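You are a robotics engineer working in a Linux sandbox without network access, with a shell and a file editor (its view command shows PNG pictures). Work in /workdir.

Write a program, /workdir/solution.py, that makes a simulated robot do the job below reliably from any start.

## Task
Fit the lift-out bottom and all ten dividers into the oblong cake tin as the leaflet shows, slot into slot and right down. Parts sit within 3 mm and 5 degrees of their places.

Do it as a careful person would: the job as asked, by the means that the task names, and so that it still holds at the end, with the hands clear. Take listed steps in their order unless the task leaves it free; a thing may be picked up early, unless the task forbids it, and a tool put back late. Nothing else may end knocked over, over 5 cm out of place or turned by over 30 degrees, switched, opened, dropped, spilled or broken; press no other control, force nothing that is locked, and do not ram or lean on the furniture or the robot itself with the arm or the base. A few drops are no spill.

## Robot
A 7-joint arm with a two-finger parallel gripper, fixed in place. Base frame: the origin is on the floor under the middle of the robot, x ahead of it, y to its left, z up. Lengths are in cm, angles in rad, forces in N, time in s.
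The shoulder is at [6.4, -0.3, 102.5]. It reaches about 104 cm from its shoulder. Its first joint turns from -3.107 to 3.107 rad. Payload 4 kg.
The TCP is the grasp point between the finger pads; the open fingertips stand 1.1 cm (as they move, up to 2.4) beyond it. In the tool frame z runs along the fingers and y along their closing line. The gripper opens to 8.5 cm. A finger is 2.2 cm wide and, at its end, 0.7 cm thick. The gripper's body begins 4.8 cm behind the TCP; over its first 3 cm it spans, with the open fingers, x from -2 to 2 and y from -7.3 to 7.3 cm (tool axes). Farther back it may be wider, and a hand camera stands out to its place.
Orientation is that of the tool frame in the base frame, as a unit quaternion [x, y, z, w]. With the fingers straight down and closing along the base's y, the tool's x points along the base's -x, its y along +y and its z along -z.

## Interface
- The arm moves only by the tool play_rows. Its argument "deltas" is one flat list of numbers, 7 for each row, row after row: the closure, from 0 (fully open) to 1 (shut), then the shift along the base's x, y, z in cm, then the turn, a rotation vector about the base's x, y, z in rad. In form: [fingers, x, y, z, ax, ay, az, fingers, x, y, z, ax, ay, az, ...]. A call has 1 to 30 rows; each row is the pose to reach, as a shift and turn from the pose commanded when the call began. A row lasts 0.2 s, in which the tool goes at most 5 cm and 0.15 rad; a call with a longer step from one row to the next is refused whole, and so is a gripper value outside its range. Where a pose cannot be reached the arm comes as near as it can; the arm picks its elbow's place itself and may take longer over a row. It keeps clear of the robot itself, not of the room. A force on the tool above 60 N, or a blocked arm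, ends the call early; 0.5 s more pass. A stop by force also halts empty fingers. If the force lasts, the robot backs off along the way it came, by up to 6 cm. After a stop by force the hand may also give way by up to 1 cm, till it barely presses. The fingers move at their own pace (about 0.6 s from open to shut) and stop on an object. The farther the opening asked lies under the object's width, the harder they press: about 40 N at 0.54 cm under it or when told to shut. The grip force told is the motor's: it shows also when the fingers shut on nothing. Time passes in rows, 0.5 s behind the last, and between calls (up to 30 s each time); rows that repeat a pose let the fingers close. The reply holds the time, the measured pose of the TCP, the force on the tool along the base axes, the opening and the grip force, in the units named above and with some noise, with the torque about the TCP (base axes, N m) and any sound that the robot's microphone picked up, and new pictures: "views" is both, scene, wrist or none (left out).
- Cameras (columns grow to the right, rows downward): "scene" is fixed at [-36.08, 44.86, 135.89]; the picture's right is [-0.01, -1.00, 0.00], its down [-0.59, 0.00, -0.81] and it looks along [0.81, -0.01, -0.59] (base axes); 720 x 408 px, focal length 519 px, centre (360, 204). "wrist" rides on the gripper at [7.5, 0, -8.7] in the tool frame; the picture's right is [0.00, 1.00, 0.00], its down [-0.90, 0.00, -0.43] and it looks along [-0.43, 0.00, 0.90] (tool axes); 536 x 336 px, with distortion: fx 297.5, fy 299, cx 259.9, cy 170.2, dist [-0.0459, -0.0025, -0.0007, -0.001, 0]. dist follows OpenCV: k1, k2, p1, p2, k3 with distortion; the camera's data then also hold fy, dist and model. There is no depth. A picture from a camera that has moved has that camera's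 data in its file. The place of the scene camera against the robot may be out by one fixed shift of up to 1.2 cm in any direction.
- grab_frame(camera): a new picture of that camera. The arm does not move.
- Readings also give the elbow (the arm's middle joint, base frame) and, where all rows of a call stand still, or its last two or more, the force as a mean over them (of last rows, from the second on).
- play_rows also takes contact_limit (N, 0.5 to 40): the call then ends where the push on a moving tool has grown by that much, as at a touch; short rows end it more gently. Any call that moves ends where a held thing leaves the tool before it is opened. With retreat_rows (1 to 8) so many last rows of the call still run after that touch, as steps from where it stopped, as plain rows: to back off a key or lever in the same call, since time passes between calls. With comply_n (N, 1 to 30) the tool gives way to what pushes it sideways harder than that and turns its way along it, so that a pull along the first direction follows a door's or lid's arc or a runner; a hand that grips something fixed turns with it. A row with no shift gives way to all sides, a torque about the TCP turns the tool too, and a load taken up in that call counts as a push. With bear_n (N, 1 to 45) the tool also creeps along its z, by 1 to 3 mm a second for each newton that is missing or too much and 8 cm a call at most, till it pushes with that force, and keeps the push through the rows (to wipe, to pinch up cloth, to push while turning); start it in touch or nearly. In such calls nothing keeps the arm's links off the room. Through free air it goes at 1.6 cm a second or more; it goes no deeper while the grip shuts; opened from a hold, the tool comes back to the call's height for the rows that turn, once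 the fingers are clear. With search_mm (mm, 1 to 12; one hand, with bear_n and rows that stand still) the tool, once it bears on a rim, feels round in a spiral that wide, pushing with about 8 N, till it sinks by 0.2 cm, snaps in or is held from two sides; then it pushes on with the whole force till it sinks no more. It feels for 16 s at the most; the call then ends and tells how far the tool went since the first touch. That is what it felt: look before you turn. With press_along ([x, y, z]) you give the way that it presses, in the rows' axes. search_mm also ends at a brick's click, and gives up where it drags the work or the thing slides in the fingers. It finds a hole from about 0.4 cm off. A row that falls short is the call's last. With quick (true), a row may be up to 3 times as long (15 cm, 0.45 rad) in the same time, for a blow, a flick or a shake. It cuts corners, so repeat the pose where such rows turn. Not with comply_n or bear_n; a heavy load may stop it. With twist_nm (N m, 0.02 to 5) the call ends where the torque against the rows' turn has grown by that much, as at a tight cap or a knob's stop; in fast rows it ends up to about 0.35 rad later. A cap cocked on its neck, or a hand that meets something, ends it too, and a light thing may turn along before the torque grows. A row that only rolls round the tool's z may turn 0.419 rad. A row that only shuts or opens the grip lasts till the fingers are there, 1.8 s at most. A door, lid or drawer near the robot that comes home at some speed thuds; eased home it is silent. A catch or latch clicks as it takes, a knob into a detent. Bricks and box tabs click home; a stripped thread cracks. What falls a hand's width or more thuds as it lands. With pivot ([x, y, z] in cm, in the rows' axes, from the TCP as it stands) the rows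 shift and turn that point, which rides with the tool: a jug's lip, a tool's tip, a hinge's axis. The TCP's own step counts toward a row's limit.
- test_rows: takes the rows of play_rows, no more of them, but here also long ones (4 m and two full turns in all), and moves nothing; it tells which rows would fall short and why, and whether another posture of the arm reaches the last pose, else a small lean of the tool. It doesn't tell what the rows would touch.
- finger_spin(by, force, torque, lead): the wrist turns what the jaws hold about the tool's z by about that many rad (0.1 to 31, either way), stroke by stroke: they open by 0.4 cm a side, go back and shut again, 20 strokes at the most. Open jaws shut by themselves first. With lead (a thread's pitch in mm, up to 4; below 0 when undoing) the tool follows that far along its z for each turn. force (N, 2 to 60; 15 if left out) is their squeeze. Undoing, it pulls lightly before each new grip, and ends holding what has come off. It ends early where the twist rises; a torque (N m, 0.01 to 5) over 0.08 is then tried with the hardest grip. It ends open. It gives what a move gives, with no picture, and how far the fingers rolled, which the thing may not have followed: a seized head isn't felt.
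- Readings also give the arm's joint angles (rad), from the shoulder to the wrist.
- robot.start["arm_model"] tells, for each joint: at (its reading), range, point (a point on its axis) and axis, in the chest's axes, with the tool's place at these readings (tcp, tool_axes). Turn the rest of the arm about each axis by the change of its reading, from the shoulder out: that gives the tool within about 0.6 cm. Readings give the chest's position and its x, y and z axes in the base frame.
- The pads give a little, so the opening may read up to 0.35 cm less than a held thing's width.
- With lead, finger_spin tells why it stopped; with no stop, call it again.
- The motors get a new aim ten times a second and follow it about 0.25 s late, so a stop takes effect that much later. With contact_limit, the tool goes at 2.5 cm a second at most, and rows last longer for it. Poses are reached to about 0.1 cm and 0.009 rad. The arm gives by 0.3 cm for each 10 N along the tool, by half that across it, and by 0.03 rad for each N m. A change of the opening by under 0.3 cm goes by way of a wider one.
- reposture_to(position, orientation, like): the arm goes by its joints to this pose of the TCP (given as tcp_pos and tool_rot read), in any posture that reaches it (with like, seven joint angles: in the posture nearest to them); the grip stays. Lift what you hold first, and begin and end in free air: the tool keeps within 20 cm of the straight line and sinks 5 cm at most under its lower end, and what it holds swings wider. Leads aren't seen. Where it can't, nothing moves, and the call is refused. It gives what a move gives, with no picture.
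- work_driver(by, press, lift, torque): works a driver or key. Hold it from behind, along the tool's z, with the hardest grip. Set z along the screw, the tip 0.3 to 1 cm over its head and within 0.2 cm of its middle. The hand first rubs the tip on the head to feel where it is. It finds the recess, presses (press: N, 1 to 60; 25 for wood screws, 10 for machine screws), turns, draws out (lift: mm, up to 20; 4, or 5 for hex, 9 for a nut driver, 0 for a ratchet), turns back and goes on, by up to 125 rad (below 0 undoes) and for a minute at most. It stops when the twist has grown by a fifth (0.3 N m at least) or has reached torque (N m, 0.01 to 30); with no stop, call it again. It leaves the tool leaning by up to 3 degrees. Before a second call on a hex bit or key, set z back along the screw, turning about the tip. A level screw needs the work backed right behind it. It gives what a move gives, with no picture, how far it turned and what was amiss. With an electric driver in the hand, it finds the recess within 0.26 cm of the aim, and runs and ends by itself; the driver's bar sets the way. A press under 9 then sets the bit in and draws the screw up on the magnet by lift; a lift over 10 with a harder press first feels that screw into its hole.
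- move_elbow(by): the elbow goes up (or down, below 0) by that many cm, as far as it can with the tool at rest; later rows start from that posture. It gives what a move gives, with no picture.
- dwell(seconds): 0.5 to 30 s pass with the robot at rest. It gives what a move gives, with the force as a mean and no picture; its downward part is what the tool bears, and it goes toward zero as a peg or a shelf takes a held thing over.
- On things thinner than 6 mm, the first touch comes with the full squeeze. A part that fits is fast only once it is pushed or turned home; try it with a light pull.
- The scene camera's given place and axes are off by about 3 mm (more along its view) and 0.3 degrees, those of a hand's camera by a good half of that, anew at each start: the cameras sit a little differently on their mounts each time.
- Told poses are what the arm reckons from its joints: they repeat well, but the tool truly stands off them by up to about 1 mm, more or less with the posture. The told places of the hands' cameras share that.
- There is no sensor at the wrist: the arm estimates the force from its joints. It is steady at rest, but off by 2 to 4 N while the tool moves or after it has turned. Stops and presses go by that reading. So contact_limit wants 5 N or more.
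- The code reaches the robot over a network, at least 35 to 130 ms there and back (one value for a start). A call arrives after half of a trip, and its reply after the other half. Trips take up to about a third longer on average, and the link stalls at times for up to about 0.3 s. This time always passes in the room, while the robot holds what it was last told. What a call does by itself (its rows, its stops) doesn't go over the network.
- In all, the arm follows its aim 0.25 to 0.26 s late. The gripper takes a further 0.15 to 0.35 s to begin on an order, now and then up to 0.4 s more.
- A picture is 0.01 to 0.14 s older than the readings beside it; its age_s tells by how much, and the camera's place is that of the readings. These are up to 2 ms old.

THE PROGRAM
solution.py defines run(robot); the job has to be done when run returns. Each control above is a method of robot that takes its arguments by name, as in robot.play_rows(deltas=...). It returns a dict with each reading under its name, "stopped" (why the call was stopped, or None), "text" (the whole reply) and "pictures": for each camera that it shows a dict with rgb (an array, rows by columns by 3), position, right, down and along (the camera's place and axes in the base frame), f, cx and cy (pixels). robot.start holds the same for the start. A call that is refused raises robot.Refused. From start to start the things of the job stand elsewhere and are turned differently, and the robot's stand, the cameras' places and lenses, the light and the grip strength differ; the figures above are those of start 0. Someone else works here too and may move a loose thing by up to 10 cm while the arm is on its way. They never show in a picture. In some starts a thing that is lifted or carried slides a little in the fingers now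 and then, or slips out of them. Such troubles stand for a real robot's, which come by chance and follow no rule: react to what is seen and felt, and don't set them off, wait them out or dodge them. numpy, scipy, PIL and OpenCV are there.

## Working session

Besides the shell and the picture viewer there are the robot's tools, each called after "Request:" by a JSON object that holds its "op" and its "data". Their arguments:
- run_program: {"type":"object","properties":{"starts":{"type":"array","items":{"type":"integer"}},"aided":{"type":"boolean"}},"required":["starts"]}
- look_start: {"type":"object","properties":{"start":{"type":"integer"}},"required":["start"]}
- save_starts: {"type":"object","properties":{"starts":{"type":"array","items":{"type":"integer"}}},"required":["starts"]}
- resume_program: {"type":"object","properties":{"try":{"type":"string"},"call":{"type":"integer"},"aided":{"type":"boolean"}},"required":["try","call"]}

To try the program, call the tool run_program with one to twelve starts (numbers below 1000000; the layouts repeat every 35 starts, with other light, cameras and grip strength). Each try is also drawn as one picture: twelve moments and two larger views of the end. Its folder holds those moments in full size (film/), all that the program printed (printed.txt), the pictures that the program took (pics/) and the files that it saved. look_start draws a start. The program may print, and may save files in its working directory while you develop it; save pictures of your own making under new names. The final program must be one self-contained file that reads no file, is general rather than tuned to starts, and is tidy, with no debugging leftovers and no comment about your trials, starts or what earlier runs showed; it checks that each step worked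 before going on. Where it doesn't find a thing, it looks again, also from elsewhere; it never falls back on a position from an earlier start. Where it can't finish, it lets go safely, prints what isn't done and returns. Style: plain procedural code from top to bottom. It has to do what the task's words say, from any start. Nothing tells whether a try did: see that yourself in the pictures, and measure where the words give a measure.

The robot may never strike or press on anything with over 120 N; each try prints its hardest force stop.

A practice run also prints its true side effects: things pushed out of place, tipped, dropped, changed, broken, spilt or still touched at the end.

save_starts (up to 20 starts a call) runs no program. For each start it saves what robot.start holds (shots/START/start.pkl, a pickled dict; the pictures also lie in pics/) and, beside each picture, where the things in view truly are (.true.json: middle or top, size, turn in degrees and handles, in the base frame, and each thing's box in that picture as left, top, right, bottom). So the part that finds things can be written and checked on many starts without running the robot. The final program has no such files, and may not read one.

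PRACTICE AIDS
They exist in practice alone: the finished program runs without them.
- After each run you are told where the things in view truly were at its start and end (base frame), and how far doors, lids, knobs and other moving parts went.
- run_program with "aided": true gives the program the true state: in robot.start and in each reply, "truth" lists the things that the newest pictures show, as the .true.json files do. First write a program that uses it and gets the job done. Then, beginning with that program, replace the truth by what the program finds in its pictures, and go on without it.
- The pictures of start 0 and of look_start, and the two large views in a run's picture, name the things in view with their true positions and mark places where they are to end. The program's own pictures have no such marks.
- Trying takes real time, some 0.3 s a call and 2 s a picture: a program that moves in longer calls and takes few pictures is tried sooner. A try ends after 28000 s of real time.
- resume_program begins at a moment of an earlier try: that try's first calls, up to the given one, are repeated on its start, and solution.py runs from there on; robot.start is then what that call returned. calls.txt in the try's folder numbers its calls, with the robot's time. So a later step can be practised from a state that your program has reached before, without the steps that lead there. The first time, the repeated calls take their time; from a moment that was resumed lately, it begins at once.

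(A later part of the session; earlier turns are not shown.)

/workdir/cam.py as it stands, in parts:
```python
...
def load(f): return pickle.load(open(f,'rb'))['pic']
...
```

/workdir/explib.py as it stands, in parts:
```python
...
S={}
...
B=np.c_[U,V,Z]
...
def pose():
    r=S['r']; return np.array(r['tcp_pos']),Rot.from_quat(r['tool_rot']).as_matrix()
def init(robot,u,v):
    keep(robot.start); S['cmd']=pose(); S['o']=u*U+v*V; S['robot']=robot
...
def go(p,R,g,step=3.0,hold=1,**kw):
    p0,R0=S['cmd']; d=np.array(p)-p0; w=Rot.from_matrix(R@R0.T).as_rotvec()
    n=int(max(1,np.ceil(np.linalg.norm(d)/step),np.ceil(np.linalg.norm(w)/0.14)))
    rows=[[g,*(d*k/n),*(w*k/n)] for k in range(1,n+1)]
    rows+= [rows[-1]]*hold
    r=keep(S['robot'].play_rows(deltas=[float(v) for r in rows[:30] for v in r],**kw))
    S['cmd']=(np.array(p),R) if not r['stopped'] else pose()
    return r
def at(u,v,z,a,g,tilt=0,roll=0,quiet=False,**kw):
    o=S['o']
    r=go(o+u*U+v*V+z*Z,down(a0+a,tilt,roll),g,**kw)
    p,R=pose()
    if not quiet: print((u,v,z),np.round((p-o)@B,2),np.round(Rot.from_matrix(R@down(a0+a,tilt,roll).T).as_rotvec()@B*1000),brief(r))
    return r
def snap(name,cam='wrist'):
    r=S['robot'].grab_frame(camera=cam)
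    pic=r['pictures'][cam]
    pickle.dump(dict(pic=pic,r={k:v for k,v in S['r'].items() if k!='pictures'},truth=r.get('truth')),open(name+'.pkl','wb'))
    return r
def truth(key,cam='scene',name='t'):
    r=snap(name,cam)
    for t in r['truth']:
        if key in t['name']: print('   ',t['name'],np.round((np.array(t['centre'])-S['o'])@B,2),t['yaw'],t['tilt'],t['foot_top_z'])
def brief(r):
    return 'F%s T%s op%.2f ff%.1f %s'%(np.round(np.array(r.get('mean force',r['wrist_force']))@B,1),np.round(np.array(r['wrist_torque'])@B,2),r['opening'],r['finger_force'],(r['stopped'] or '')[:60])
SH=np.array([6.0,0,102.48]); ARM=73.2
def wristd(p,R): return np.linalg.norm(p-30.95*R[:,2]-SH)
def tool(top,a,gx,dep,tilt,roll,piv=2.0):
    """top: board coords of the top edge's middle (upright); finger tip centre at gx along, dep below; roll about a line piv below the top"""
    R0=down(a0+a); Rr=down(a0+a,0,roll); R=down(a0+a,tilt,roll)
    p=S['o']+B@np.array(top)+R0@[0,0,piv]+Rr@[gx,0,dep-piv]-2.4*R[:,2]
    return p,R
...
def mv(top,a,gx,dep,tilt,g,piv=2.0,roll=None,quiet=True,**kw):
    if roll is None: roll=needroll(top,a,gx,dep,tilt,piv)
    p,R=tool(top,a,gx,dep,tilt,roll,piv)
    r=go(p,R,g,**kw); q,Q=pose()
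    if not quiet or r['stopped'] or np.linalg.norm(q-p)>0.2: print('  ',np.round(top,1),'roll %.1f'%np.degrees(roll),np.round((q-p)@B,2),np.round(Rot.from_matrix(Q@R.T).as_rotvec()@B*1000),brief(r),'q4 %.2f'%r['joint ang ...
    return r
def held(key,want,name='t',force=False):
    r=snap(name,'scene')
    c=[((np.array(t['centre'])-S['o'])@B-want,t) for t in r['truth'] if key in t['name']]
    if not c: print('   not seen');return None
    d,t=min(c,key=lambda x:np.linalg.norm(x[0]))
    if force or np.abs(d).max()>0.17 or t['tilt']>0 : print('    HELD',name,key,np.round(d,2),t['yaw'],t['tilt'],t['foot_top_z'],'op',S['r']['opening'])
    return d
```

Request:
{"op": "run_program", "data": {"starts": [13], "aided": true}}

```text
start 13: the program ran to its end; ended at 263 s after 161 calls; force stops 0; side effects: none; picture: runs/008_start13/film.png
truly, at the start (base frame, cm): lift-out bottom middle [42.8, 37.1, 77.1], turned -45.0 degrees; long divider middle [30.9, 63.1, 76.2], turned 45.0 degrees; long divider middle [33.9, 60.2, 76.2], turned 45.0 degrees; long divider middle [36.8, 57.2, 76.2], turned 45.0 degrees; short divider middle [59.0, 15.9, 76.2], turned -45.0 degrees; short divider middle [62.2, 19.1, 76.2], turned -45.0 degrees; short divider middle [65.4, 22.3, 76.2], turned -45.0 degrees; short divider middle [68.6, 25.5, 76.2], turned -45.0 degrees; short divider middle [71.8, 28.6, 76.2], turned -45.0 degrees; short divider middle [75.0, 31.8, 76.2], turned -45.0 degrees; short divider middle [78.1, 35.0, 76.2], turned -45.0 degrees
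truly, at the end (base frame, cm): lift-out bottom middle [55.8, 50.0, 77.4], turned -45.0 degrees; long divider middle [53.0, 47.3, 76.7], turned 135.0 degrees; long divider middle [55.7, 50.1, 77.7], turned 135.0 degrees; long divider middle [58.4, 52.9, 76.7], turned 135.0 degrees; short divider middle [48.3, 57.5, 78.4], turned 45.0 degrees; short divider middle [50.8, 55.0, 78.1], turned 45.0 degrees; short divider middle [53.3, 52.6, 77.9], turned 45.0 degrees; short divider middle [55.7, 50.1, 77.6], turned 45.0 degrees; short divider middle [58.2, 47.6, 77.4], turned 45.0 degrees; short divider middle [75.2, 31.7, 76.2], turned -45.0 degrees; short divider middle [63.1, 42.6, 76.9], turned 45.0 degrees; divider board middle [52.0, 42.1, 74.3], turned -45.0 degrees; oblong cake tin middle [55.7, 50.1, 76.4], turned -45.0 degrees; leaflet middle [70.5, 69.5, 86.3], turned -42.0 degrees
  0.76] [3. 1. 0.] F[-3.4  0.1  0.7] T[-0.13 -0.37 -0.29] op0.20 ff22.4 stopped in row 13: the force on the tool changed by as much as was asked; the commanded pose now lies on the row's line, as far along as the tool got q4 0.75
short 5 [2.36 1.45 0.41]
   [23.5  9.  85. ] roll 1.1 [-0.05  0.09 -4.66] [-20.   2.  -3.] F[-0.8 -1.3  0.8] T[ 0.13 -0.11 -0.07] op0.00 ff23.3 stopped in row 2: the held thing left the tool; the commanded pose is now the measured one q4 0.18
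    HELD s5a short [ 0.26  0.09 -6.8 ] -45.0 0 [74.2, 78.2] op 0.0
    HELD s5b short [-3.58  0.08 -5.8 ] 45.0 4 [75.3, 79.4] op 0.0
short 6 [2.48 1.3  0.52]
   [23.5 13.5 78.2] roll 6.9 [ 0.07 -0.08 -0.13] [-2. -0.  5.] F[0.6 1.5 1. ] T[-0.08 -0.04 -0.23] op1.68 ff0.0  q4 0.24
   [23.5 13.5 78.2] roll 6.9 [ 0.06  0.   -0.05] [ 0. -1.  5.] F[0.3 3.3 0.4] T[-0.05 -0.21 -0.27] op0.20 ff22.7  q4 0.24
   [23.5 13.5 78.5] roll 6.9 [ 0.05 -0.   -0.33] [ 0. -1.  5.] F[ 0.7  5.7 -2.2] T[-0.04 -0.23 -0.26] op0.20 ff22.9  q4 0.24
   [23.5 13.5 78.8] roll 6.9 [ 0.06 -0.08 -0.09] [0. 1. 3.] F[-1.   2.3 -0.2] T[ 0.05 -0.26 -0.24] op0.20 ff22.5  q4 0.24
   [23.5 13.5 79.2] roll 6.9 [ 0.06 -0.06 -0.1 ] [ 0. -1.  5.] F[0.6 0.8 0. ] T[-0.07  0.14 -0.01] op0.20 ff23.3  q4 0.23
   [23.5 13.5 79.7] roll 7.0 [ 0.06 -0.03 -0.12] [-4. -0.  5.] F[-1.   0.7  0.9] T[-0.05 -0.25 -0.02] op0.20 ff22.8  q4 0.22
    HELD s6a short [-0.02 -0.31  0.  ] -45.0 8 [81.0, 85.0] op 0.2
   [ 7.5  8.3 83. ] roll 0.0 [-0.01 -0.09 -0.1 ] [-0.  1.  3.] F[ 2.2 -0.2 -1.5] T[0.16 0.17 0.03] op0.20 ff22.3  q4 1.34
   [ 7.5  8.3 78.6] roll 0.0 [ 0.01 -0.03  0.19] [ 3. -1.  3.] F[-2.4 -0.6  3.1] T[-0.05 -0.04 -0.05] op0.20 ff22.1  q4 1.36
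    lift-out bottom [-2.9   8.31 77.4 ] -45.0 0 [74.5, 80.3]
    long divider [-2.97  4.42 76.7 ] 135.0 0 [74.7, 78.7]
    long divider [-3.04  8.31 77.7 ] 135.0 4 [74.7, 80.7]
    long divider [-3.11 12.2  76.7 ] 135.0 0 [74.7, 78.7]
    short divider [-13.51   8.31  78.4 ] 45.0 4 [76.4, 80.4]
    short divider [-9.97  8.31 78.1 ] 45.0 4 [76.1, 80.1]
    short divider [-6.51  8.38 77.9 ] 45.0 4 [75.8, 79.9]
    short divider [-3.04  8.31 77.6 ] 45.0 4 [75.6, 79.6]
    short divider [ 0.5   8.31 77.4 ] 45.0 3 [75.3, 79.4]
    short divider [23.76  9.09 76.2 ] -45.0 0 [74.2, 78.2]
    short divider [ 7.5   8.24 76.9 ] 45.0 2 [74.8, 78.9]
    divider board [ 0.    0.04 74.3 ] -45.0 0 [73.0, 75.6]
    oblong cake tin [-3.04  8.31 76.4 ] -45.0 0 [74.2, 78.6]
    leaflet [-6.29 32.49 86.3 ] -42.0 0 [73.0, 99.5]
```

```bash
cd /workdir; D=$(ls -d runs/* | tail -1); cut -c1-200 $D/printed.txt | head -70
```

```text
7 66.5
    HELD b bottom [ 0.03  0.08 -0.2 ] -45.0 1 [79.6, 85.8] op 0.2
long 0
    HELD l0b long [-0.11  0.14  0.  ] 135.0 5 [82.2, 86.2] op 0.2
   [-3.  12.2 84.6] roll -4.5 [ 0.02 -0.03 -0.04] [ 3. -1.  5.] F[-0.6 -1.5 -0.5] T[ 0.13 -0.16 -0.01] op0.20 ff23.2  q4 0.21
   [-3.  12.2 82.7] roll -3.9 [-0.01 -0.02  0.03] [ 3. -3.  5.] F[-1.4  1.7 -0.6] T[-0.25 -0.14 -0.11] op0.20 ff22.2  q4 0.21
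   [-3.  12.2 81. ] roll -3.4 [-0.03  0.02 -0.03] [2. 2. 3.] F[ 0.7 -1.4 -0.1] T[ 0.26  0.12 -0.14] op0.20 ff23.3  q4 0.18
   [-3.  12.2 78.6] roll -3.0 [-0.03 -0.02  0.1 ] [-2. -1.  3.] F[-1.3 -0.4  0.1] T[ 0.04 -0.15  0.07] op0.20 ff23.2  q4 0.19
long 1
   [-3.   8.3 78.6] roll 0.0 [-0.02  0.02  1.13] [-4.  0.  1.] F[0.8 1.9 1.7] T[-0.37  0.19  0.13] op0.20 ff22.8 stopped in row 7: the force on the tool changed by as much as was asked; the commanded 
long 2
short 0 [2.09 1.81 0.14]
   [-13.5   8.3  78.6] roll 0.0 [0.   0.02 1.73] [ 0. -6. -7.] F[-0.6  1.3  0.3] T[-0.06 -0.29  0.05] op0.20 ff22.6 stopped in row 11: the force on the tool changed by as much as was asked; the comman
short 1 [2.09 1.81 0.14]
    HELD s1b short [-0.04 -0.06 -0.1 ] 45.0 2 [80.8, 85.3] op 0.2
   [-10.    8.3  78.6] roll 0.0 [ 0.04 -0.01  1.64] [3. 6. 1.] F[-0.6 -1.1  1.3] T[ 0.2   0.06 -0.05] op0.20 ff22.6 stopped in row 11: the force on the tool changed by as much as was asked; the comman
short 2 [2.09 1.81 0.14]
   [-6.5  8.3 78.6] roll 0.0 [-0.01  0.01  1.21] [-2. -3.  7.] F[0.4 0.1 2.1] T[-0.21  0.02 -0.02] op0.20 ff22.3 stopped in row 12: the force on the tool changed by as much as was asked; the commanded
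short 3 [2.09 1.81 0.14]
   [-3.   8.3 78.6] roll 0.0 [0.02 0.03 0.96] [-2. -3. -4.] F[ 0.9 -0.1  1.5] T[0.03 0.03 0.02] op0.20 ff22.0 stopped in row 13: the force on the tool changed by as much as was asked; the commanded po
short 4 [2.09 1.81 0.14]
   [ 0.5  8.3 78.6] roll 0.0 [-0.01  0.05  0.76] [3. 1. 0.] F[-3.4  0.1  0.7] T[-0.13 -0.37 -0.29] op0.20 ff22.4 stopped in row 13: the force on the tool changed by as much as was asked; the commanded
short 5 [2.36 1.45 0.41]
   [23.5  9.  85. ] roll 1.1 [-0.05  0.09 -4.66] [-20.   2.  -3.] F[-0.8 -1.3  0.8] T[ 0.13 -0.11 -0.07] op0.00 ff23.3 stopped in row 2: the held thing left the tool; the commanded pose is now the mea
    HELD s5a short [ 0.26  0.09 -6.8 ] -45.0 0 [74.2, 78.2] op 0.0
    HELD s5b short [-3.58  0.08 -5.8 ] 45.0 4 [75.3, 79.4] op 0.0
short 6 [2.48 1.3  0.52]
   [23.5 13.5 78.2] roll 6.9 [ 0.07 -0.08 -0.13] [-2. -0.  5.] F[0.6 1.5 1. ] T[-0.08 -0.04 -0.23] op1.68 ff0.0  q4 0.24
   [23.5 13.5 78.2] roll 6.9 [ 0.06  0.   -0.05] [ 0. -1.  5.] F[0.3 3.3 0.4] T[-0.05 -0.21 -0.27] op0.20 ff22.7  q4 0.24
   [23.5 13.5 78.5] roll 6.9 [ 0.05 -0.   -0.33] [ 0. -1.  5.] F[ 0.7  5.7 -2.2] T[-0.04 -0.23 -0.26] op0.20 ff22.9  q4 0.24
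   [23.5 13.5 78.8] roll 6.9 [ 0.06 -0.08 -0.09] [0. 1. 3.] F[-1.   2.3 -0.2] T[ 0.05 -0.26 -0.24] op0.20 ff22.5  q4 0.24
   [23.5 13.5 79.2] roll 6.9 [ 0.06 -0.06 -0.1 ] [ 0. -1.  5.] F[0.6 0.8 0. ] T[-0.07  0.14 -0.01] op0.20 ff23.3  q4 0.23
   [23.5 13.5 79.7] roll 7.0 [ 0.06 -0.03 -0.12] [-4. -0.  5.] F[-1.   0.7  0.9] T[-0.05 -0.25 -0.02] op0.20 ff22.8  q4 0.22
    HELD s6a short [-0.02 -0.31  0.  ] -45.0 8 [81.0, 85.0] op 0.2
   [ 7.5  8.3 83. ] roll 0.0 [-0.01 -0.09 -0.1 ] [-0.  1.  3.] F[ 2.2 -0.2 -1.5] T[0.16 0.17 0.03] op0.20 ff22.3  q4 1.34
   [ 7.5  8.3 78.6] roll 0.0 [ 0.01 -0.03  0.19] [ 3. -1.  3.] F[-2.4 -0.6  3.1] T[-0.05 -0.04 -0.05] op0.20 ff22.1  q4 1.36
    lift-out bottom [-2.9   8.31 77.4 ] -45.0 0 [74.5, 80.3]
    long divider [-2.97  4.42 76.7 ] 135.0 0 [74.7, 78.7]
    long divider [-3.04  8.31 77.7 ] 135.0 4 [74.7, 80.7]
    long divider [-3.11 12.2  76.7 ] 135.0 0 [74.7, 78.7]
    short divider [-13.51   8.31  78.4 ] 45.0 4 [76.4, 80.4]
    short divider [-9.97  8.31 78.1 ] 45.0 4 [76.1, 80.1]
    short divider [-6.51  8.38 77.9 ] 45.0 4 [75.8, 79.9]
    short divider [-3.04  8.31 77.6 ] 45.0 4 [75.6, 79.6]
    short divider [ 0.5   8.31 77.4 ] 45.0 3 [75.3, 79.4]
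    short divider [23.76  9.09 76.2 ] -45.0 0 [74.2, 78.2]
    short divider [ 7.5   8.24 76.9 ] 45.0 2 [74.8, 78.9]
    divider board [ 0.    0.04 74.3 ] -45.0 0 [73.0, 75.6]
    oblong cake tin [-3.04  8.31 76.4 ] -45.0 0 [74.2, 78.6]
    leaflet [-6.29 32.49 86.3 ] -42.0 0 [73.0, 99.5]
```

```bash
cd /workdir
cat explib.py > solution.py; cat >> solution.py <<'EOF'
import builtins
LOG=open('log.txt','w')
def print(*a): builtins.print(*a,file=LOG,flush=True)
class Lost(Exception): pass
def cv(*a,**k):
    r=mv(*a,**k)
    if r['opening']<0.08: raise Lost
    return r
def lost(name,key):
    print('LOST',name,S['r']['t'],np.round((pose()[0]-S['o'])@B,1)); S['robot'].dwell(seconds=1); truth(key,name=name+'_lost'); snap(name+'_lostw')
    p,R=pose(); p=(p-S['o'])@B
    go(S['o']+B@np.array([p[0]*0.8,p[1]-4,90]),R,0.8)
def run(robot):
    s=[t for t in robot.start['truth'] if t['name']=='short divider'][0]
    c=np.array(s['centre'])@B
    U0=round((c[0]-23.5-2)/5)*5+2; V0=round((c[1]+13.5-61.5)/5)*5+61.5
    init(robot,U0,V0); print(U0,V0)
    q=dict(quiet=True); TV=8.3
    at(-3,-8,95,pi,0.8,**q)
    at(-3,-8,95,pi/2,0.8,**q)
    r=snap('first','scene')
    b=[t for t in r['truth'] if 'bottom' in t['name']][0]; bc=(np.array(b['centre'])-S['o'])@B; print('bottom',bc,b['yaw'])
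    tl=0.08
    mv((bc[0]+13.85,bc[1],86),pi/2,0,3.3,tl,0.8)
    held('bottom',bc,'b0')
    mv((bc[0]+13.85,bc[1],80),pi/2,0,3.3,tl,0.8,contact_limit=10)
    mv((bc[0]+13.85,bc[1],80),pi/2,0,3.3,tl,1,hold=4,quiet=False)
    try:
        cv((bc[0]+13.85,bc[1],86),pi/2,0,3.3,tl,1,step=1)
        u=10.85
        cv((u,TV,86),pi/2,0,3.3,tl,1,step=1.5,hold=2); d=held('bottom',(-3,TV,82.75),'b',True)
        cv((u,TV,82.2),pi/2,0,3.3,tl,1,step=0.3,contact_limit=8)
        go(*S['cmd'],0.87,hold=4)
        mv((u,TV,88),pi/2,0,3.3,tl,0.87)
    except Lost: lost('b','bottom'); return
    d=held('bottom',(-3,TV,77.4),'bb',True); du=d[0]*0.7
    if d[2]>0.2: return
    for i,(ru,tv) in enumerate(zip((-21.4,-25.6,-29.8),(3.9,0,-3.9))):
      try:
        G=(0,2.0,0)
        mv((ru,0,85),pi/2,*G,0.8)
        mv((ru,0,78.2),pi/2,*G,0.8)
        mv((ru,0,78.2),pi/2,*G,1,hold=4)
        cv((ru,0,80.2),pi/2,*G,1,step=1)
        cv((ru,0,86.2),pi/2,*G,1,step=1.5)
        cv((-3+du,TV+tv,86.2),pi,*G,1,piv=1,hold=2); held('long',(-3+du,TV+tv,84.2),'l%db'%i)
        for z in (82.7,78.6):
            r=cv((-3+du,TV+tv,z),pi,*G,1,piv=1,step=0.4,contact_limit=8)
            if r['stopped']: break
        go(*S['cmd'],0.85,hold=3)
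        mv((-3,TV+tv,86),pi,*G,0.85,piv=1)
      except Lost: lost('l%d'%i,'long')
    for i in range(7):
      try:
        rv=-13.5+4.5*i; tu=-3-10.5+3.5*i+du
        for tl in np.arange(0.14,0.53,0.01):
            dep=2.0-1.35*tl
            gx=1.95+(dep+1.1*np.sin(tl))*np.tan(tl)/2
            G=(gx,dep,tl)
            if wristd(*tool((23.5,rv,80),0,*G,0))<ARM: break
        mv((23.5,rv,85),0,*G,0.8,piv=3.3)
        mv((23.5,rv,78.2),0,*G,0.8,piv=3.3)
        mv((23.5,rv,78.2),0,*G,1,piv=3.3,hold=4)
        cv((23.5,rv,80.2),0,*G,1,piv=3.3,step=1)
        cv((23.5,rv,85),0,*G,1,piv=3.3,step=1.5)
        cv((tu,TV,85.2),pi/2,*G,1,hold=2); held('short',(tu,TV,83.2),'s%db'%i)
        r=cv((tu,TV,78.6),pi/2,*G,1,step=0.4,contact_limit=8)
        go(*S['cmd'],0.85,hold=3)
        mv((tu,TV,86),pi/2,*G,0.85)
      except Lost: lost('s%d'%i,'short')
    at(-3,0,92,pi/2,0.8,**q); snap('e0')
    r=snap('es','scene')
    print('END',[(t['name'][:2],t['centre'][2],t['tilt']) for t in r['truth'] if 'divider' in t['name'] and 'board' not in t['name'] and (t['centre'][2]!=76.7 or t['tilt'])])
EOF
sed -i "s/r\['stopped'\] or '')/(r['stopped'] or '')[:60])/" solution.py explib.py
```

```text
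(no output)
```

Request:
{"op": "run_program", "data": {"starts": [0,1,2,4,5,6,8,9,13,48], "aided": true}}

```text
start 0: the program ran to its end; ended at 238 s after 120 calls; force stops 0; side effects: none; picture: runs/009_start0/film.png
truly, at the start (base frame, cm): lift-out bottom middle [28.6, 44.2, 77.1], turned -45.0 degrees; long divider middle [16.8, 70.2, 76.2], turned 45.0 degrees; long divider middle [19.7, 67.2, 76.2], turned 45.0 degrees; long divider middle [22.7, 64.3, 76.2], turned 45.0 degrees; short divider middle [44.9, 23.0, 76.2], turned -45.0 degrees; short divider middle [48.1, 26.2, 76.2], turned -45.0 degrees; short divider middle [51.3, 29.3, 76.2], turned -45.0 degrees; short divider middle [54.4, 32.5, 76.2], turned -45.0 degrees; short divider middle [57.6, 35.7, 76.2], turned -45.0 degrees; short divider middle [60.8, 38.9, 76.2], turned -45.0 degrees; short divider middle [64.0, 42.1, 76.2], turned -45.0 degrees; divider board middle [37.8, 49.1, 74.3], turned -45.0 degrees; oblong cake tin middle [41.6, 57.1, 76.4], turned -45.0 degrees
truly, at the end (base frame, cm): lift-out bottom middle [41.6, 57.1, 77.4], turned -45.0 degrees; long divider middle [38.8, 54.4, 76.7], turned 135.0 degrees; long divider middle [41.6, 57.1, 76.7], turned 135.0 degrees; long divider middle [44.3, 59.9, 76.7], turned 135.0 degrees; short divider middle [34.2, 64.5, 76.7], turned 45.0 degrees; short divider middle [36.6, 62.0, 76.7], turned 45.0 degrees; short divider middle [39.1, 59.6, 76.7], turned 45.0 degrees; short divider middle [41.5, 57.1, 76.7], turned 45.0 degrees; short divider middle [44.0, 54.6, 76.7], turned 45.0 degrees; short divider middle [46.6, 52.2, 76.7], turned 45.0 degrees; short divider middle [49.0, 49.7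, 76.7], turned 45.0 degrees; divider board middle [37.8, 49.1, 74.3], turned -45.0 degrees; oblong cake tin middle [41.6, 57.1, 76.4], turned -45.0 degrees; leaflet middle [54.5, 79.0, 86.3], turned -38.0 degrees

start 1: the program ran to its end; ended at 243 s after 120 calls; force stops 0; side effects: none; picture: runs/009_start1/film.png
truly, at the start (base frame, cm): lift-out bottom middle [39.2, 33.6, 77.1], turned -45.0 degrees; long divider middle [27.4, 59.6, 76.2], turned 45.0 degrees; long divider middle [30.3, 56.6, 76.2], turned 45.0 degrees; long divider middle [33.3, 53.7, 76.2], turned 45.0 degrees; short divider middle [55.5, 12.4, 76.2], turned -45.0 degrees; short divider middle [58.7, 15.6, 76.2], turned -45.0 degrees; short divider middle [61.9, 18.7, 76.2], turned -45.0 degrees; short divider middle [65.1, 21.9, 76.2], turned -45.0 degrees; short divider middle [68.2, 25.1, 76.2], turned -45.0 degrees; short divider middle [71.4, 28.3, 76.2], turned -45.0 degrees; short divider middle [74.6, 31.5, 76.2], turned -45.0 degrees; divider board middle [48.4, 38.5, 74.3], turned -45.0 degrees; oblong cake tin middle [52.2, 46.5, 76.4], turned -45.0 degrees
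truly, at the end (base frame, cm): lift-out bottom middle [52.3, 46.4, 77.4], turned -45.0 degrees; long divider middle [49.5, 43.8, 76.7], turned 135.0 degrees; long divider middle [52.3, 46.5, 76.7], turned 135.0 degrees; long divider middle [55.0, 49.3, 76.7], turned 135.0 degrees; short divider middle [44.8, 53.9, 76.7], turned 45.0 degrees; short divider middle [47.3, 51.5, 76.7], turned 45.0 degrees; short divider middle [49.8, 49.1, 76.7], turned 45.0 degrees; short divider middle [52.3, 46.6, 76.7], turned 45.0 degrees; short divider middle [54.7, 44.1, 76.7], turned 45.0 degrees; short divider middle [57.3, 41.7, 76.7], turned 45.0 degrees; short divider middle [59.7, 39.2, 76.7], turned 45.0 degrees; divider board middle [48.4, 38.5, 74.3], turned -45.0 degrees; oblong cake tin middle [52.2, 46.5, 76.4], turned -45.0 degrees; leaflet middle [66.1, 69.0, 86.3], turned -38.0 degrees

start 2: the program ran to its end; ended at 239 s after 120 calls; force stops 0; side effects: none; picture: runs/009_start2/film.png
truly, at the start (base frame, cm): lift-out bottom middle [25.1, 40.7, 77.1], turned -45.0 degrees; long divider middle [13.2, 66.7, 76.2], turned 45.0 degrees; long divider middle [16.2, 63.7, 76.2], turned 45.0 degrees; long divider middle [19.2, 60.7, 76.2], turned 45.0 degrees; short divider middle [41.4, 19.4, 76.2], turned -45.0 degrees; short divider middle [44.5, 22.6, 76.2], turned -45.0 degrees; short divider middle [47.7, 25.8, 76.2], turned -45.0 degrees; short divider middle [50.9, 29.0, 76.2], turned -45.0 degrees; short divider middle [54.1, 32.2, 76.2], turned -45.0 degrees; short divider middle [57.3, 35.4, 76.2], turned -45.0 degrees; short divider middle [60.5, 38.5, 76.2], turned -45.0 degrees; divider board middle [34.3, 45.6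, 74.3], turned -45.0 degrees; folded maroon t-shirt middle [67.7, 15.0, 76.1], turned -44.0 degrees; oblong cake tin middle [38.0, 53.6, 76.4], turned -45.0 degrees; folded grey t-shirt middle [68.0, 15.9, 74.0], turned -46.0 degrees
truly, at the end (base frame, cm): lift-out bottom middle [38.1, 53.5, 77.4], turned -45.0 degrees; long divider middle [35.3, 50.8, 76.7], turned 135.0 degrees; long divider middle [38.1, 53.5, 76.7], turned 135.0 degrees; long divider middle [40.8, 56.3, 76.7], turned 135.0 degrees; short divider middle [30.7, 60.9, 76.7], turned 45.0 degrees; short divider middle [33.1, 58.4, 76.7], turned 45.0 degrees; short divider middle [35.6, 56.0, 76.7], turned 45.0 degrees; short divider middle [38.1, 53.5, 76.7], turned 45.0 degrees; short divider middle [40.6, 51.0, 76.7], turned 45.0 degrees; short divider middle [43.0, 48.6, 76.7], turned 45.0 degrees; short divider middle [45.5, 46.1, 76.7], turned 45.0 degrees; divider board middle [34.3, 45.6, 74.3], turned -45.0 degrees; oblong cake tin middle [38.1, 53.6, 76.4], turned -45.0 degrees; leaflet middle [56.4, 70.3, 86.3], turned -41.0 degrees

start 4: the program ran to its end; ended at 242 s after 120 calls; force stops 0; side effects: none; picture: runs/009_start4/film.png
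truly, at the start (base frame, cm): lift-out bottom middle [39.2, 33.6, 77.1], turned -45.0 degrees; long divider middle [27.4, 59.6, 76.2], turned 45.0 degrees; long divider middle [30.3, 56.6, 76.2], turned 45.0 degrees; long divider middle [33.3, 53.7, 76.2], turned 45.0 degrees; short divider middle [55.5, 12.4, 76.2], turned -45.0 degrees; short divider middle [58.7, 15.6, 76.2], turned -45.0 degrees; short divider middle [61.9, 18.7, 76.2], turned -45.0 degrees; short divider middle [65.1, 21.9, 76.2], turned -45.0 degrees; short divider middle [68.2, 25.1, 76.2], turned -45.0 degrees; short divider middle [71.4, 28.3, 76.2], turned -45.0 degrees; short divider middle [74.6, 31.5, 76.2], turned -45.0 degrees; folded maroon t-shirt middle [81.8, 7.9, 76.1], turned -44.0 degrees
truly, at the end (base frame, cm): lift-out bottom middle [52.1, 46.6, 77.4], turned -45.0 degrees; long divider middle [49.3, 43.9, 76.7], turned 135.0 degrees; long divider middle [52.1, 46.6, 76.7], turned 135.0 degrees; long divider middle [54.8, 49.4, 76.7], turned 135.0 degrees; short divider middle [44.7, 54.0, 76.7], turned 45.0 degrees; short divider middle [47.1, 51.6, 76.7], turned 45.0 degrees; short divider middle [49.7, 49.1, 76.7], turned 45.0 degrees; short divider middle [52.1, 46.6, 76.7], turned 45.0 degrees; short divider middle [54.6, 44.1, 76.7], turned 45.0 degrees; short divider middle [57.0, 41.7, 76.7], turned 45.0 degrees; short divider middle [59.6, 39.2, 76.7], turned 45.0 degrees; divider board middle [48.4, 38.5, 74.3], turned -45.0 degrees; oblong cake tin middle [52.2, 46.6, 76.4], turned -45.0 degrees; leaflet middle [76.9, 57.9, 86.3], turned -39.0 degrees

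start 5: the program ran to its end; ended at 25 s after 14 calls; force stops 0; side effects: none; picture: runs/009_start5/film.png
truly, at the start (base frame, cm): lift-out bottom middle [39.2, 40.7, 77.1], turned -45.0 degrees; long divider middle [27.4, 66.7, 76.2], turned 45.0 degrees; long divider middle [30.3, 63.7, 76.2], turned 45.0 degrees; long divider middle [33.3, 60.7, 76.2], turned 45.0 degrees; short divider middle [55.5, 19.4, 76.2], turned -45.0 degrees; short divider middle [58.7, 22.6, 76.2], turned -45.0 degrees; short divider middle [61.9, 25.8, 76.2], turned -45.0 degrees; short divider middle [65.1, 29.0, 76.2], turned -45.0 degrees; short divider middle [68.2, 32.2, 76.2], turned -45.0 degrees; short divider middle [71.4, 35.4, 76.2], turned -45.0 degrees; short divider middle [74.6, 38.5, 76.2], turned -45.0 degrees; divider board middle [48.4, 45.6, 74.3], turned -45.0 degrees; oblong cake tin middle [52.2, 53.6, 76.4], turned -45.0 degrees
truly, at the end (base frame, cm): lift-out bottom middle [52.1, 53.6, 79.4], turned -45.0 degrees; long divider middle [27.4, 66.7, 76.2], turned 45.0 degrees; long divider middle [30.3, 63.7, 76.2], turned 45.0 degrees; long divider middle [33.3, 60.7, 76.2], turned 45.0 degrees; short divider middle [55.5, 19.4, 76.2], turned -45.0 degrees; short divider middle [58.7, 22.6, 76.2], turned -45.0 degrees; short divider middle [61.9, 25.8, 76.2], turned -45.0 degrees; short divider middle [65.1, 29.0, 76.2], turned -45.0 degrees; short divider middle [68.2, 32.2, 76.2], turned -45.0 degrees; short divider middle [71.4, 35.4, 76.2], turned -45.0 degrees; short divider middle [74.6, 38.5, 76.2], turned -45.0 degrees; oblong cake tin middle [52.2, 53.6, 76.4], turned -45.0 degrees; divider board middle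 [48.4, 45.6, 74.3], turned -45.0 degrees; leaflet middle [72.1, 68.2, 86.3], turned -40.0 degrees; folded maroon t-shirt middle [81.8, 15.0, 76.1], turned -44.0 degrees; folded grey t-shirt middle [82.1, 15.9, 74.0], turned -46.0 degrees

start 6: the program ran to its end; ended at 242 s after 120 calls; force stops 0; side effects: none; picture: runs/009_start6/film.png
truly, at the start (base frame, cm): lift-out bottom middle [39.2, 26.5, 77.1], turned -45.0 degrees; long divider middle [27.4, 52.5, 76.2], turned 45.0 degrees; long divider middle [30.3, 49.6, 76.2], turned 45.0 degrees; long divider middle [33.3, 46.6, 76.2], turned 45.0 degrees; short divider middle [55.5, 5.3, 76.2], turned -45.0 degrees; short divider middle [58.7, 8.5, 76.2], turned -45.0 degrees; short divider middle [61.9, 11.7, 76.2], turned -45.0 degrees; short divider middle [65.1, 14.8, 76.2], turned -45.0 degrees; short divider middle [68.2, 18.0, 76.2], turned -45.0 degrees; short divider middle [71.4, 21.2, 76.2], turned -45.0 degrees; short divider middle [74.6, 24.4, 76.2], turned -45.0 degrees; divider board middle [48.4, 31.5, 74.3], turned -45.0 degrees; oblong cake tin middle [52.2, 39.5, 76.4], turned -45.0 degrees
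truly, at the end (base frame, cm): lift-out bottom middle [52.3, 39.4, 77.4], turned -45.0 degrees; long divider middle [49.4, 36.7, 76.7], turned 135.0 degrees; long divider middle [52.2, 39.5, 76.7], turned 135.0 degrees; long divider middle [55.0, 42.2, 76.7], turned 135.0 degrees; short divider middle [44.8, 46.9, 76.7], turned 45.0 degrees; short divider middle [47.3, 44.5, 76.7], turned 45.0 degrees; short divider middle [49.7, 42.0, 76.7], turned 45.0 degrees; short divider middle [52.2, 39.5, 76.7], turned 45.0 degrees; short divider middle [54.7, 37.0, 76.7], turned 45.0 degrees; short divider middle [57.2, 34.5, 76.7], turned 45.0 degrees; short divider middle [59.6, 32.1, 76.7], turned 45.0 degrees; divider board middle [48.4, 31.5, 74.3], turned -45.0 degrees; oblong cake tin middle [52.2, 39.4, 76.4], turned -45.0 degrees; leaflet middle [66.5, 56.4, 86.3], turned -47.0 degrees

start 8: the program ran to its end; ended at 238 s after 120 calls; force stops 0; side effects: none; picture: runs/009_start8/film.png
truly, at the start (base frame, cm): lift-out bottom middle [39.2, 33.6, 77.1], turned -45.0 degrees; long divider middle [27.4, 59.6, 76.2], turned 45.0 degrees; long divider middle [30.3, 56.6, 76.2], turned 45.0 degrees; long divider middle [33.3, 53.7, 76.2], turned 45.0 degrees; short divider middle [55.5, 12.4, 76.2], turned -45.0 degrees; short divider middle [58.7, 15.6, 76.2], turned -45.0 degrees; short divider middle [61.9, 18.7, 76.2], turned -45.0 degrees; short divider middle [65.1, 21.9, 76.2], turned -45.0 degrees; short divider middle [68.2, 25.1, 76.2], turned -45.0 degrees; short divider middle [71.4, 28.3, 76.2], turned -45.0 degrees; short divider middle [74.6, 31.5, 76.2], turned -45.0 degrees; divider board middle [48.4, 38.5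, 74.3], turned -45.0 degrees; oblong cake tin middle [52.2, 46.5, 76.4], turned -45.0 degrees
truly, at the end (base frame, cm): lift-out bottom middle [52.3, 46.4, 77.4], turned -45.0 degrees; long divider middle [49.5, 43.8, 76.7], turned 135.0 degrees; long divider middle [52.3, 46.5, 76.7], turned 135.0 degrees; long divider middle [55.0, 49.3, 76.7], turned 135.0 degrees; short divider middle [44.8, 53.9, 76.7], turned 45.0 degrees; short divider middle [47.3, 51.5, 76.7], turned 45.0 degrees; short divider middle [49.7, 49.0, 76.7], turned 45.0 degrees; short divider middle [52.3, 46.6, 76.7], turned 45.0 degrees; short divider middle [54.8, 44.0, 76.7], turned 45.0 degrees; short divider middle [57.2, 41.6, 76.7], turned 45.0 degrees; short divider middle [59.7, 39.1, 76.7], turned 45.0 degrees; divider board middle [48.4, 38.5, 74.3], turned -45.0 degrees; oblong cake tin middle [52.2, 46.5, 76.4], turned -45.0 degrees; leaflet middle [73.5, 61.5, 86.3], turned -52.0 degrees

start 9: the program ran to its end; ended at 228 s after 118 calls; force stops 0; side effects: none; picture: runs/009_start9/film.png
truly, at the start (base frame, cm): lift-out bottom middle [32.2, 40.7, 77.1], turned -45.0 degrees; long divider middle [20.3, 66.7, 76.2], turned 45.0 degrees; long divider middle [23.3, 63.7, 76.2], turned 45.0 degrees; long divider middle [26.2, 60.7, 76.2], turned 45.0 degrees; short divider middle [48.4, 19.4, 76.2], turned -45.0 degrees; short divider middle [51.6, 22.6, 76.2], turned -45.0 degrees; short divider middle [54.8, 25.8, 76.2], turned -45.0 degrees; short divider middle [58.0, 29.0, 76.2], turned -45.0 degrees; short divider middle [61.2, 32.2, 76.2], turned -45.0 degrees; short divider middle [64.3, 35.4, 76.2], turned -45.0 degrees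; short divider middle [67.5, 38.5, 76.2], turned -45.0 degrees; divider board middle [41.4, 45.6, 74.3], turned -45.0 degrees; oblong cake tin middle [45.1, 53.6, 76.4], turned -45.0 degrees
truly, at the end (base frame, cm): lift-out bottom middle [45.2, 53.5, 77.4], turned -45.0 degrees; long divider middle [42.5, 50.8, 76.7], turned 135.0 degrees; long divider middle [23.2, 63.6, 76.2], turned 45.0 degrees; long divider middle [48.0, 56.3, 76.7], turned 135.0 degrees; short divider middle [37.8, 60.9, 76.7], turned 45.0 degrees; short divider middle [40.3, 58.5, 76.7], turned 45.0 degrees; short divider middle [42.7, 56.0, 76.7], turned 45.0 degrees; short divider middle [45.2, 53.5, 76.7], turned 45.0 degrees; short divider middle [47.7, 51.0, 76.7], turned 45.0 degrees; short divider middle [50.2, 48.6, 76.7], turned 45.0 degrees; short divider middle [52.6, 46.1, 76.7], turned 45.0 degrees; divider board middle [41.4, 45.6, 74.3], turned -45.0 degrees; oblong cake tin middle [45.2, 53.5, 76.4], turned -45.0 degrees; leaflet middle [68.1, 70.0, 86.3], turned -48.0 degrees

start 13: the program ran to its end; ended at 244 s after 120 calls; force stops 0; side effects: none; picture: runs/009_start13/film.png
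truly, at the start (base frame, cm): lift-out bottom middle [42.8, 37.1, 77.1], turned -45.0 degrees; long divider middle [30.9, 63.1, 76.2], turned 45.0 degrees; long divider middle [33.9, 60.2, 76.2], turned 45.0 degrees; long divider middle [36.8, 57.2, 76.2], turned 45.0 degrees; short divider middle [59.0, 15.9, 76.2], turned -45.0 degrees; short divider middle [62.2, 19.1, 76.2], turned -45.0 degrees; short divider middle [65.4, 22.3, 76.2], turned -45.0 degrees; short divider middle [68.6, 25.5, 76.2], turned -45.0 degrees; short divider middle [71.8, 28.6, 76.2], turned -45.0 degrees; short divider middle [75.0, 31.8, 76.2], turned -45.0 degrees; short divider middle [78.1, 35.0, 76.2], turned -45.0 degrees
truly, at the end (base frame, cm): lift-out bottom middle [55.8, 50.0, 77.4], turned -45.0 degrees; long divider middle [53.1, 47.3, 76.7], turned 135.0 degrees; long divider middle [55.8, 50.1, 76.7], turned 135.0 degrees; long divider middle [58.5, 52.9, 77.7], turned 135.0 degrees; short divider middle [48.3, 57.4, 77.9], turned 45.0 degrees; short divider middle [50.8, 55.0, 77.7], turned 45.0 degrees; short divider middle [53.3, 52.5, 77.5], turned 45.0 degrees; short divider middle [55.8, 50.0, 77.3], turned 45.0 degrees; short divider middle [58.3, 47.6, 77.1], turned 45.0 degrees; short divider middle [60.7, 45.1, 77.0], turned 45.0 degrees; short divider middle [63.2, 42.7, 76.8], turned 45.0 degrees; divider board middle [52.0, 42.1, 74.3], turned -45.0 degrees; oblong cake tin middle [55.7, 50.0, 76.4], turned -45.0 degrees; leaflet middle [70.5, 69.5, 86.3], turned -42.0 degrees

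start 48: the program ran to its end; ended at 235 s after 120 calls; force stops 0; side effects: none; picture: runs/009_start48/film.png
truly, at the start (base frame, cm): lift-out bottom middle [42.8, 37.1, 77.1], turned -45.0 degrees; long divider middle [30.9, 63.1, 76.2], turned 45.0 degrees; long divider middle [33.9, 60.2, 76.2], turned 45.0 degrees; long divider middle [36.8, 57.2, 76.2], turned 45.0 degrees; short divider middle [59.0, 15.9, 76.2], turned -45.0 degrees; short divider middle [62.2, 19.1, 76.2], turned -45.0 degrees; short divider middle [65.4, 22.3, 76.2], turned -45.0 degrees; short divider middle [68.6, 25.5, 76.2], turned -45.0 degrees; short divider middle [71.8, 28.6, 76.2], turned -45.0 degrees; short divider middle [75.0, 31.8, 76.2], turned -45.0 degrees; short divider middle [78.1, 35.0, 76.2], turned -45.0 degrees; divider board middle [52.0, 42.1, 74.3], turned -45.0 degrees; oblong cake tin middle [55.7, 50.1, 76.4], turned -45.0 degrees
truly, at the end (base frame, cm): lift-out bottom middle [55.7, 50.1, 77.4], turned -45.0 degrees; long divider middle [52.9, 47.4, 76.7], turned 135.0 degrees; long divider middle [55.7, 50.1, 76.7], turned 135.0 degrees; long divider middle [58.4, 52.9, 76.7], turned 135.0 degrees; short divider middle [48.3, 57.5, 76.7], turned 45.0 degrees; short divider middle [50.7, 55.1, 76.7], turned 45.0 degrees; short divider middle [53.2, 52.6, 76.7], turned 45.0 degrees; short divider middle [55.7, 50.1, 76.7], turned 45.0 degrees; short divider middle [58.2, 47.7, 76.7], turned 45.0 degrees; short divider middle [60.6, 45.2, 76.7], turned 45.0 degrees; short divider middle [63.1, 42.7, 76.7], turned 45.0 degrees; divider board middle [52.0, 42.1, 74.3], turned -45.0 degrees; oblong cake tin middle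 [55.7, 50.1, 76.4], turned -45.0 degrees; leaflet middle [70.5, 69.5, 86.3], turned -42.0 degrees
```

```bash
cd /workdir; for D in $(ls -d runs/* | tail -10); do echo == $D; cut -c1-190 $D/log.txt | sed 's/F\[.*op/op/; s/stopped in row//; s/the force on the tool changed by.*/FORCE/' | head -14; done
```

```text
== runs/009_start0
-8 61.5
bottom [ -3.03086579 -10.02262633  77.1       ] -45.0
   [ 10.8 -10.   80. ] roll 0.0 [-0.02 -0.02 -0.03] [-0. -1. -1.] op0.20 ff34.4  q4 1.86
    HELD b bottom [-0.03  0.06  0.25] -45.0 1 [79.9, 86.0] op 0.2
    HELD bb bottom [ 0.04 -0.01  0.  ] -45.0 0 [74.5, 80.3] op 1.09
END []
== runs/009_start1
7 61.5
bottom [ -3.04020203 -10.02262633  77.1       ] -45.0
   [ 10.8 -10.   80. ] roll 0.0 [-0.03 -0.03  0.01] [-0. -1. -1.] op0.21 ff24.3  q4 1.78
    HELD b bottom [-0.04 -0.08  0.15] -45.0 1 [79.8, 86.0] op 0.21
    HELD bb bottom [ 0.17 -0.01  0.  ] -45.0 0 [74.5, 80.3] op 1.08
END []
== runs/009_start13
7 66.5
bottom [ -2.96949135 -10.00216818  77.1       ] -45.0
   [ 10.9 -10.   80. ] roll 0.0 [ 0.02  0.02 -0.  ] [-3.  3.  1.] op0.20 ff23.6  q4 1.58
    HELD b bottom [-0.04  0.01 -0.45] -45.0 1 [79.2, 85.4] op 0.2
    HELD bb bottom [0.1  0.01 0.  ] -45.0 0 [74.5, 80.3] op 1.08
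    HELD l0b long [-0.11  0.07  0.  ] 135.0 5 [82.2, 86.2] op 0.2
   [-2.9 12.2 78.6] roll -3.0 [-0.06 -0.12  1.06] [-1. -7.  1.] opped in row 11: FORCE
   [-3.  12.2 86. ] roll -4.9 [0.04 0.09 0.2 ] [ 2.  8. -1.] op1.28 ff0.0  q4 0.16
   [-25.6   0.   85. ] roll 0.0 [0.03 0.11 0.17] [10. -2.  2.] op1.68 ff0.0  q4 0.81
   [-25.6   0.   86.2] roll 0.0 [0.09 0.07 0.18] [ 7. -3.  0.] op0.20 ff22.5  q4 0.79
   [-2.9  8.3 78.6] roll 0.0 [0.02 0.05 0.22] [ 1.  9. -0.] op0.20 ff23.1  q4 0.52
   [-2.9  4.4 86.2] roll 0.0 [0.07 0.05 0.2 ] [1. 7. 1.] op0.20 ff23.2  q4 0.75
   [-2.9  4.4 78.6] roll 0.0 [0.03 0.05 0.22] [ 4.  6. -0.] op0.20 ff22.7  q4 0.84
   [ 23.5 -13.5  78.2] roll 0.0 [0.05 0.02 0.21] [-4. -7. -1.] op0.20 ff22.7  q4 1.49
== runs/009_start2
-8 56.5
bottom [-3.03086579 -9.9723738  77.1       ] -45.0
   [ 10.8 -10.   80. ] roll 0.0 [ 0.02 -0.01  0.04] [ 1. -3.  1.] op0.19 ff33.4  q4 2.01
    HELD b bottom [-0.03 -0.03  0.15] -45.0 1 [79.9, 86.0] op 0.19
    HELD bb bottom [ 0.11 -0.03  0.  ] -45.0 0 [74.5, 80.3] op 1.06
END []
== runs/009_start4
7 61.5
bottom [ -3.04020203 -10.02262633  77.1       ] -45.0
   [ 10.8 -10.   80. ] roll 0.0 [-0.   -0.03 -0.02] [ 1.  1. -1.] op0.20 ff32.3  q4 1.77
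    HELD b bottom [ 0.03 -0.01  0.05] -45.0 1 [79.7, 86.0] op 0.2
    HELD bb bottom [-0.11 -0.01  0.  ] -45.0 0 [74.5, 80.3] op 1.08
    HELD l2b long [-0.17 -0.07  0.  ] 135.0 0 [82.2, 86.2] op 0.2
   [-6.6  8.3 78.6] roll 0.0 [0.01 0.01 0.09] [ 0. -2.  0.] opped in row 18: FORCE
END []
== runs/009_start48
7 66.5
bottom [ -2.96949135 -10.00216818  77.1       ] -45.0
   [ 10.9 -10.   80. ] roll 0.0 [-0.   -0.05  0.01] [-0. -1. -1.] op0.20 ff21.6  q4 1.61
    HELD b bottom [-0.04  0.01  0.15] -45.0 1 [79.7, 86.0] op 0.2
    HELD bb bottom [-0.04  0.01  0.  ] -45.0 0 [74.5, 80.3] op 1.08
    HELD l0b long [-0.01  0.07  0.  ] 135.0 5 [82.2, 86.2] op 0.2
END []
== runs/009_start5
2 66.5
bottom [ -3.06066017 -10.00216818  77.1       ] -45.0
   [ 10.8 -10.   80. ] roll 0.0 [ 0.01 -0.01 -0.02] [2. 0. 1.] op0.20 ff17.6  q4 1.64
    HELD b bottom [0.08 0.08 0.15] -45.0 1 [79.7, 86.0] op 0.2
    HELD bb bottom [-0.06 -0.06  2.  ] -45.0 16 [74.5, 84.3] op 1.08
== runs/009_start6
12 56.5
bottom [ -3.01974388 -10.04308448  77.1       ] -45.0
   [ 10.8 -10.   80. ] roll 0.0 [-0.02 -0.01 -0.01] [-0. -1.  1.] op0.21 ff23.8  q4 1.88
    HELD b bottom [-0.02  0.04  0.15] -45.0 1 [79.8, 86.0] op 0.21
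    HELD bb bottom [0.05 0.11 0.  ] -45.0 0 [74.5, 80.3] op 1.09
END []
== runs/009_start8
7 61.5
bottom [ -3.04020203 -10.02262633  77.1       ] -45.0
   [ 10.8 -10.   80. ] roll 0.0 [-0.   -0.01 -0.02] [-3.  3.  1.] op0.20 ff36.6  q4 1.77
    HELD b bottom [ 0.03 -0.01  0.25] -45.0 1 [79.8, 86.1] op 0.2
    HELD bb bottom [ 0.17 -0.01  0.  ] -45.0 0 [74.5, 80.3] op 1.09
END []
== runs/009_start9
-3 61.5
bottom [-3.01040764 -9.95191565 77.1       ] -45.0
   [ 10.8 -10.   80. ] roll 0.0 [ 0.03 -0.03 -0.  ] [ 1. -3. -1.] op0.20 ff27.7  q4 1.85
    HELD b bottom [-0.01 -0.01  0.15] -45.0 1 [79.7, 86.0] op 0.2
    HELD bb bottom [ 0.13 -0.01  0.  ] -45.0 0 [74.5, 80.3] op 1.08
    HELD l0b long [ 0.11 -0.02 -0.5 ] 135.0 0 [81.7, 85.8] op 0.2
   [-2.9 12.2 78.6] roll 0.0 [-0.02  0.05  0.58] [-1.  2. -3.] opped in row 12: FORCE
LOST l1 55.7 [-25.6   0.   86.5]
    long divider [-29.81   0.02  76.2 ] 45.0 0 [74.2, 78.2]
    long divider [-25.57  -0.12  76.2 ] 45.0 0 [74.2, 78.2]
    long divider [-2.87 12.25 76.7 ] 135.0 0 [74.7, 78.7]
    oblong cake tin [-2.87  8.29 76.4 ] -45.0 0 [74.2, 78.6]
   [ 4.1  8.3 78.6] roll 0.0 [-0.04  0.1   0.18] [ 0. -6. -4.] op0.20 ff26.2  q4 1.08
END [('lo', 76.2, 0)]
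```

```bash
cd /workdir; cat runs/009_start5/calls.txt | tr '\n' ';'; echo; tail -n +14 runs/009_start13/log.txt | grep -E "HELD|LOST|END" | cut -c1-150; ls runs/009_start5/film; python3 - <<'EOF'
import cv2,pickle,numpy as np
L=[]
for f in ['runs/009_start5/b.pkl','runs/009_start5/bb.pkl']:
    im=pickle.load(open(f,'rb'))['pic']['rgb'][60:330,200:560,::-1]
    L.append(cv2.resize(im,None,fx=2,fy=2,interpolation=cv2.INTER_CUBIC))
cv2.imwrite('tmp/m.png',np.hstack(L))
EOF
```

```text
1 2.0 s play_rows;2 5.2 s play_rows;3 5.3 s grab_frame;4 7.3 s play_rows;5 7.4 s grab_frame;6 10.6 s play_rows;7 12.6 s play_rows;8 14.6 s play_rows;9 18.1 s play_rows;10 18.2 s grab_frame;11 21.6 s play_rows;12 23.8 s play_rows;13 25.0 s play_rows;14 25.1 s grab_frame;
    HELD s3b short [-0.04 -0.06 -0.2 ] 45.0 3 [80.6, 85.3] op 0.2
    HELD s5b short [-0.04  0.15 -0.5 ] 45.0 1 [80.5, 84.9] op 0.2
END [('lo', 76.7, 3), ('lo', 76.7, 2), ('lo', 77.7, 5), ('sh', 77.9, 6), ('sh', 77.7, 7), ('sh', 77.5, 7), ('sh', 77.3, 5), ('sh', 77.1, 4), ('sh', 77
00_0s.png
01_5s.png
02_5s.png
03_5s.png
04_7s.png
05_13s.png
06_18s.png
07_18s.png
08_24s.png
09_24s.png
10_25s.png
11_25s.png
```

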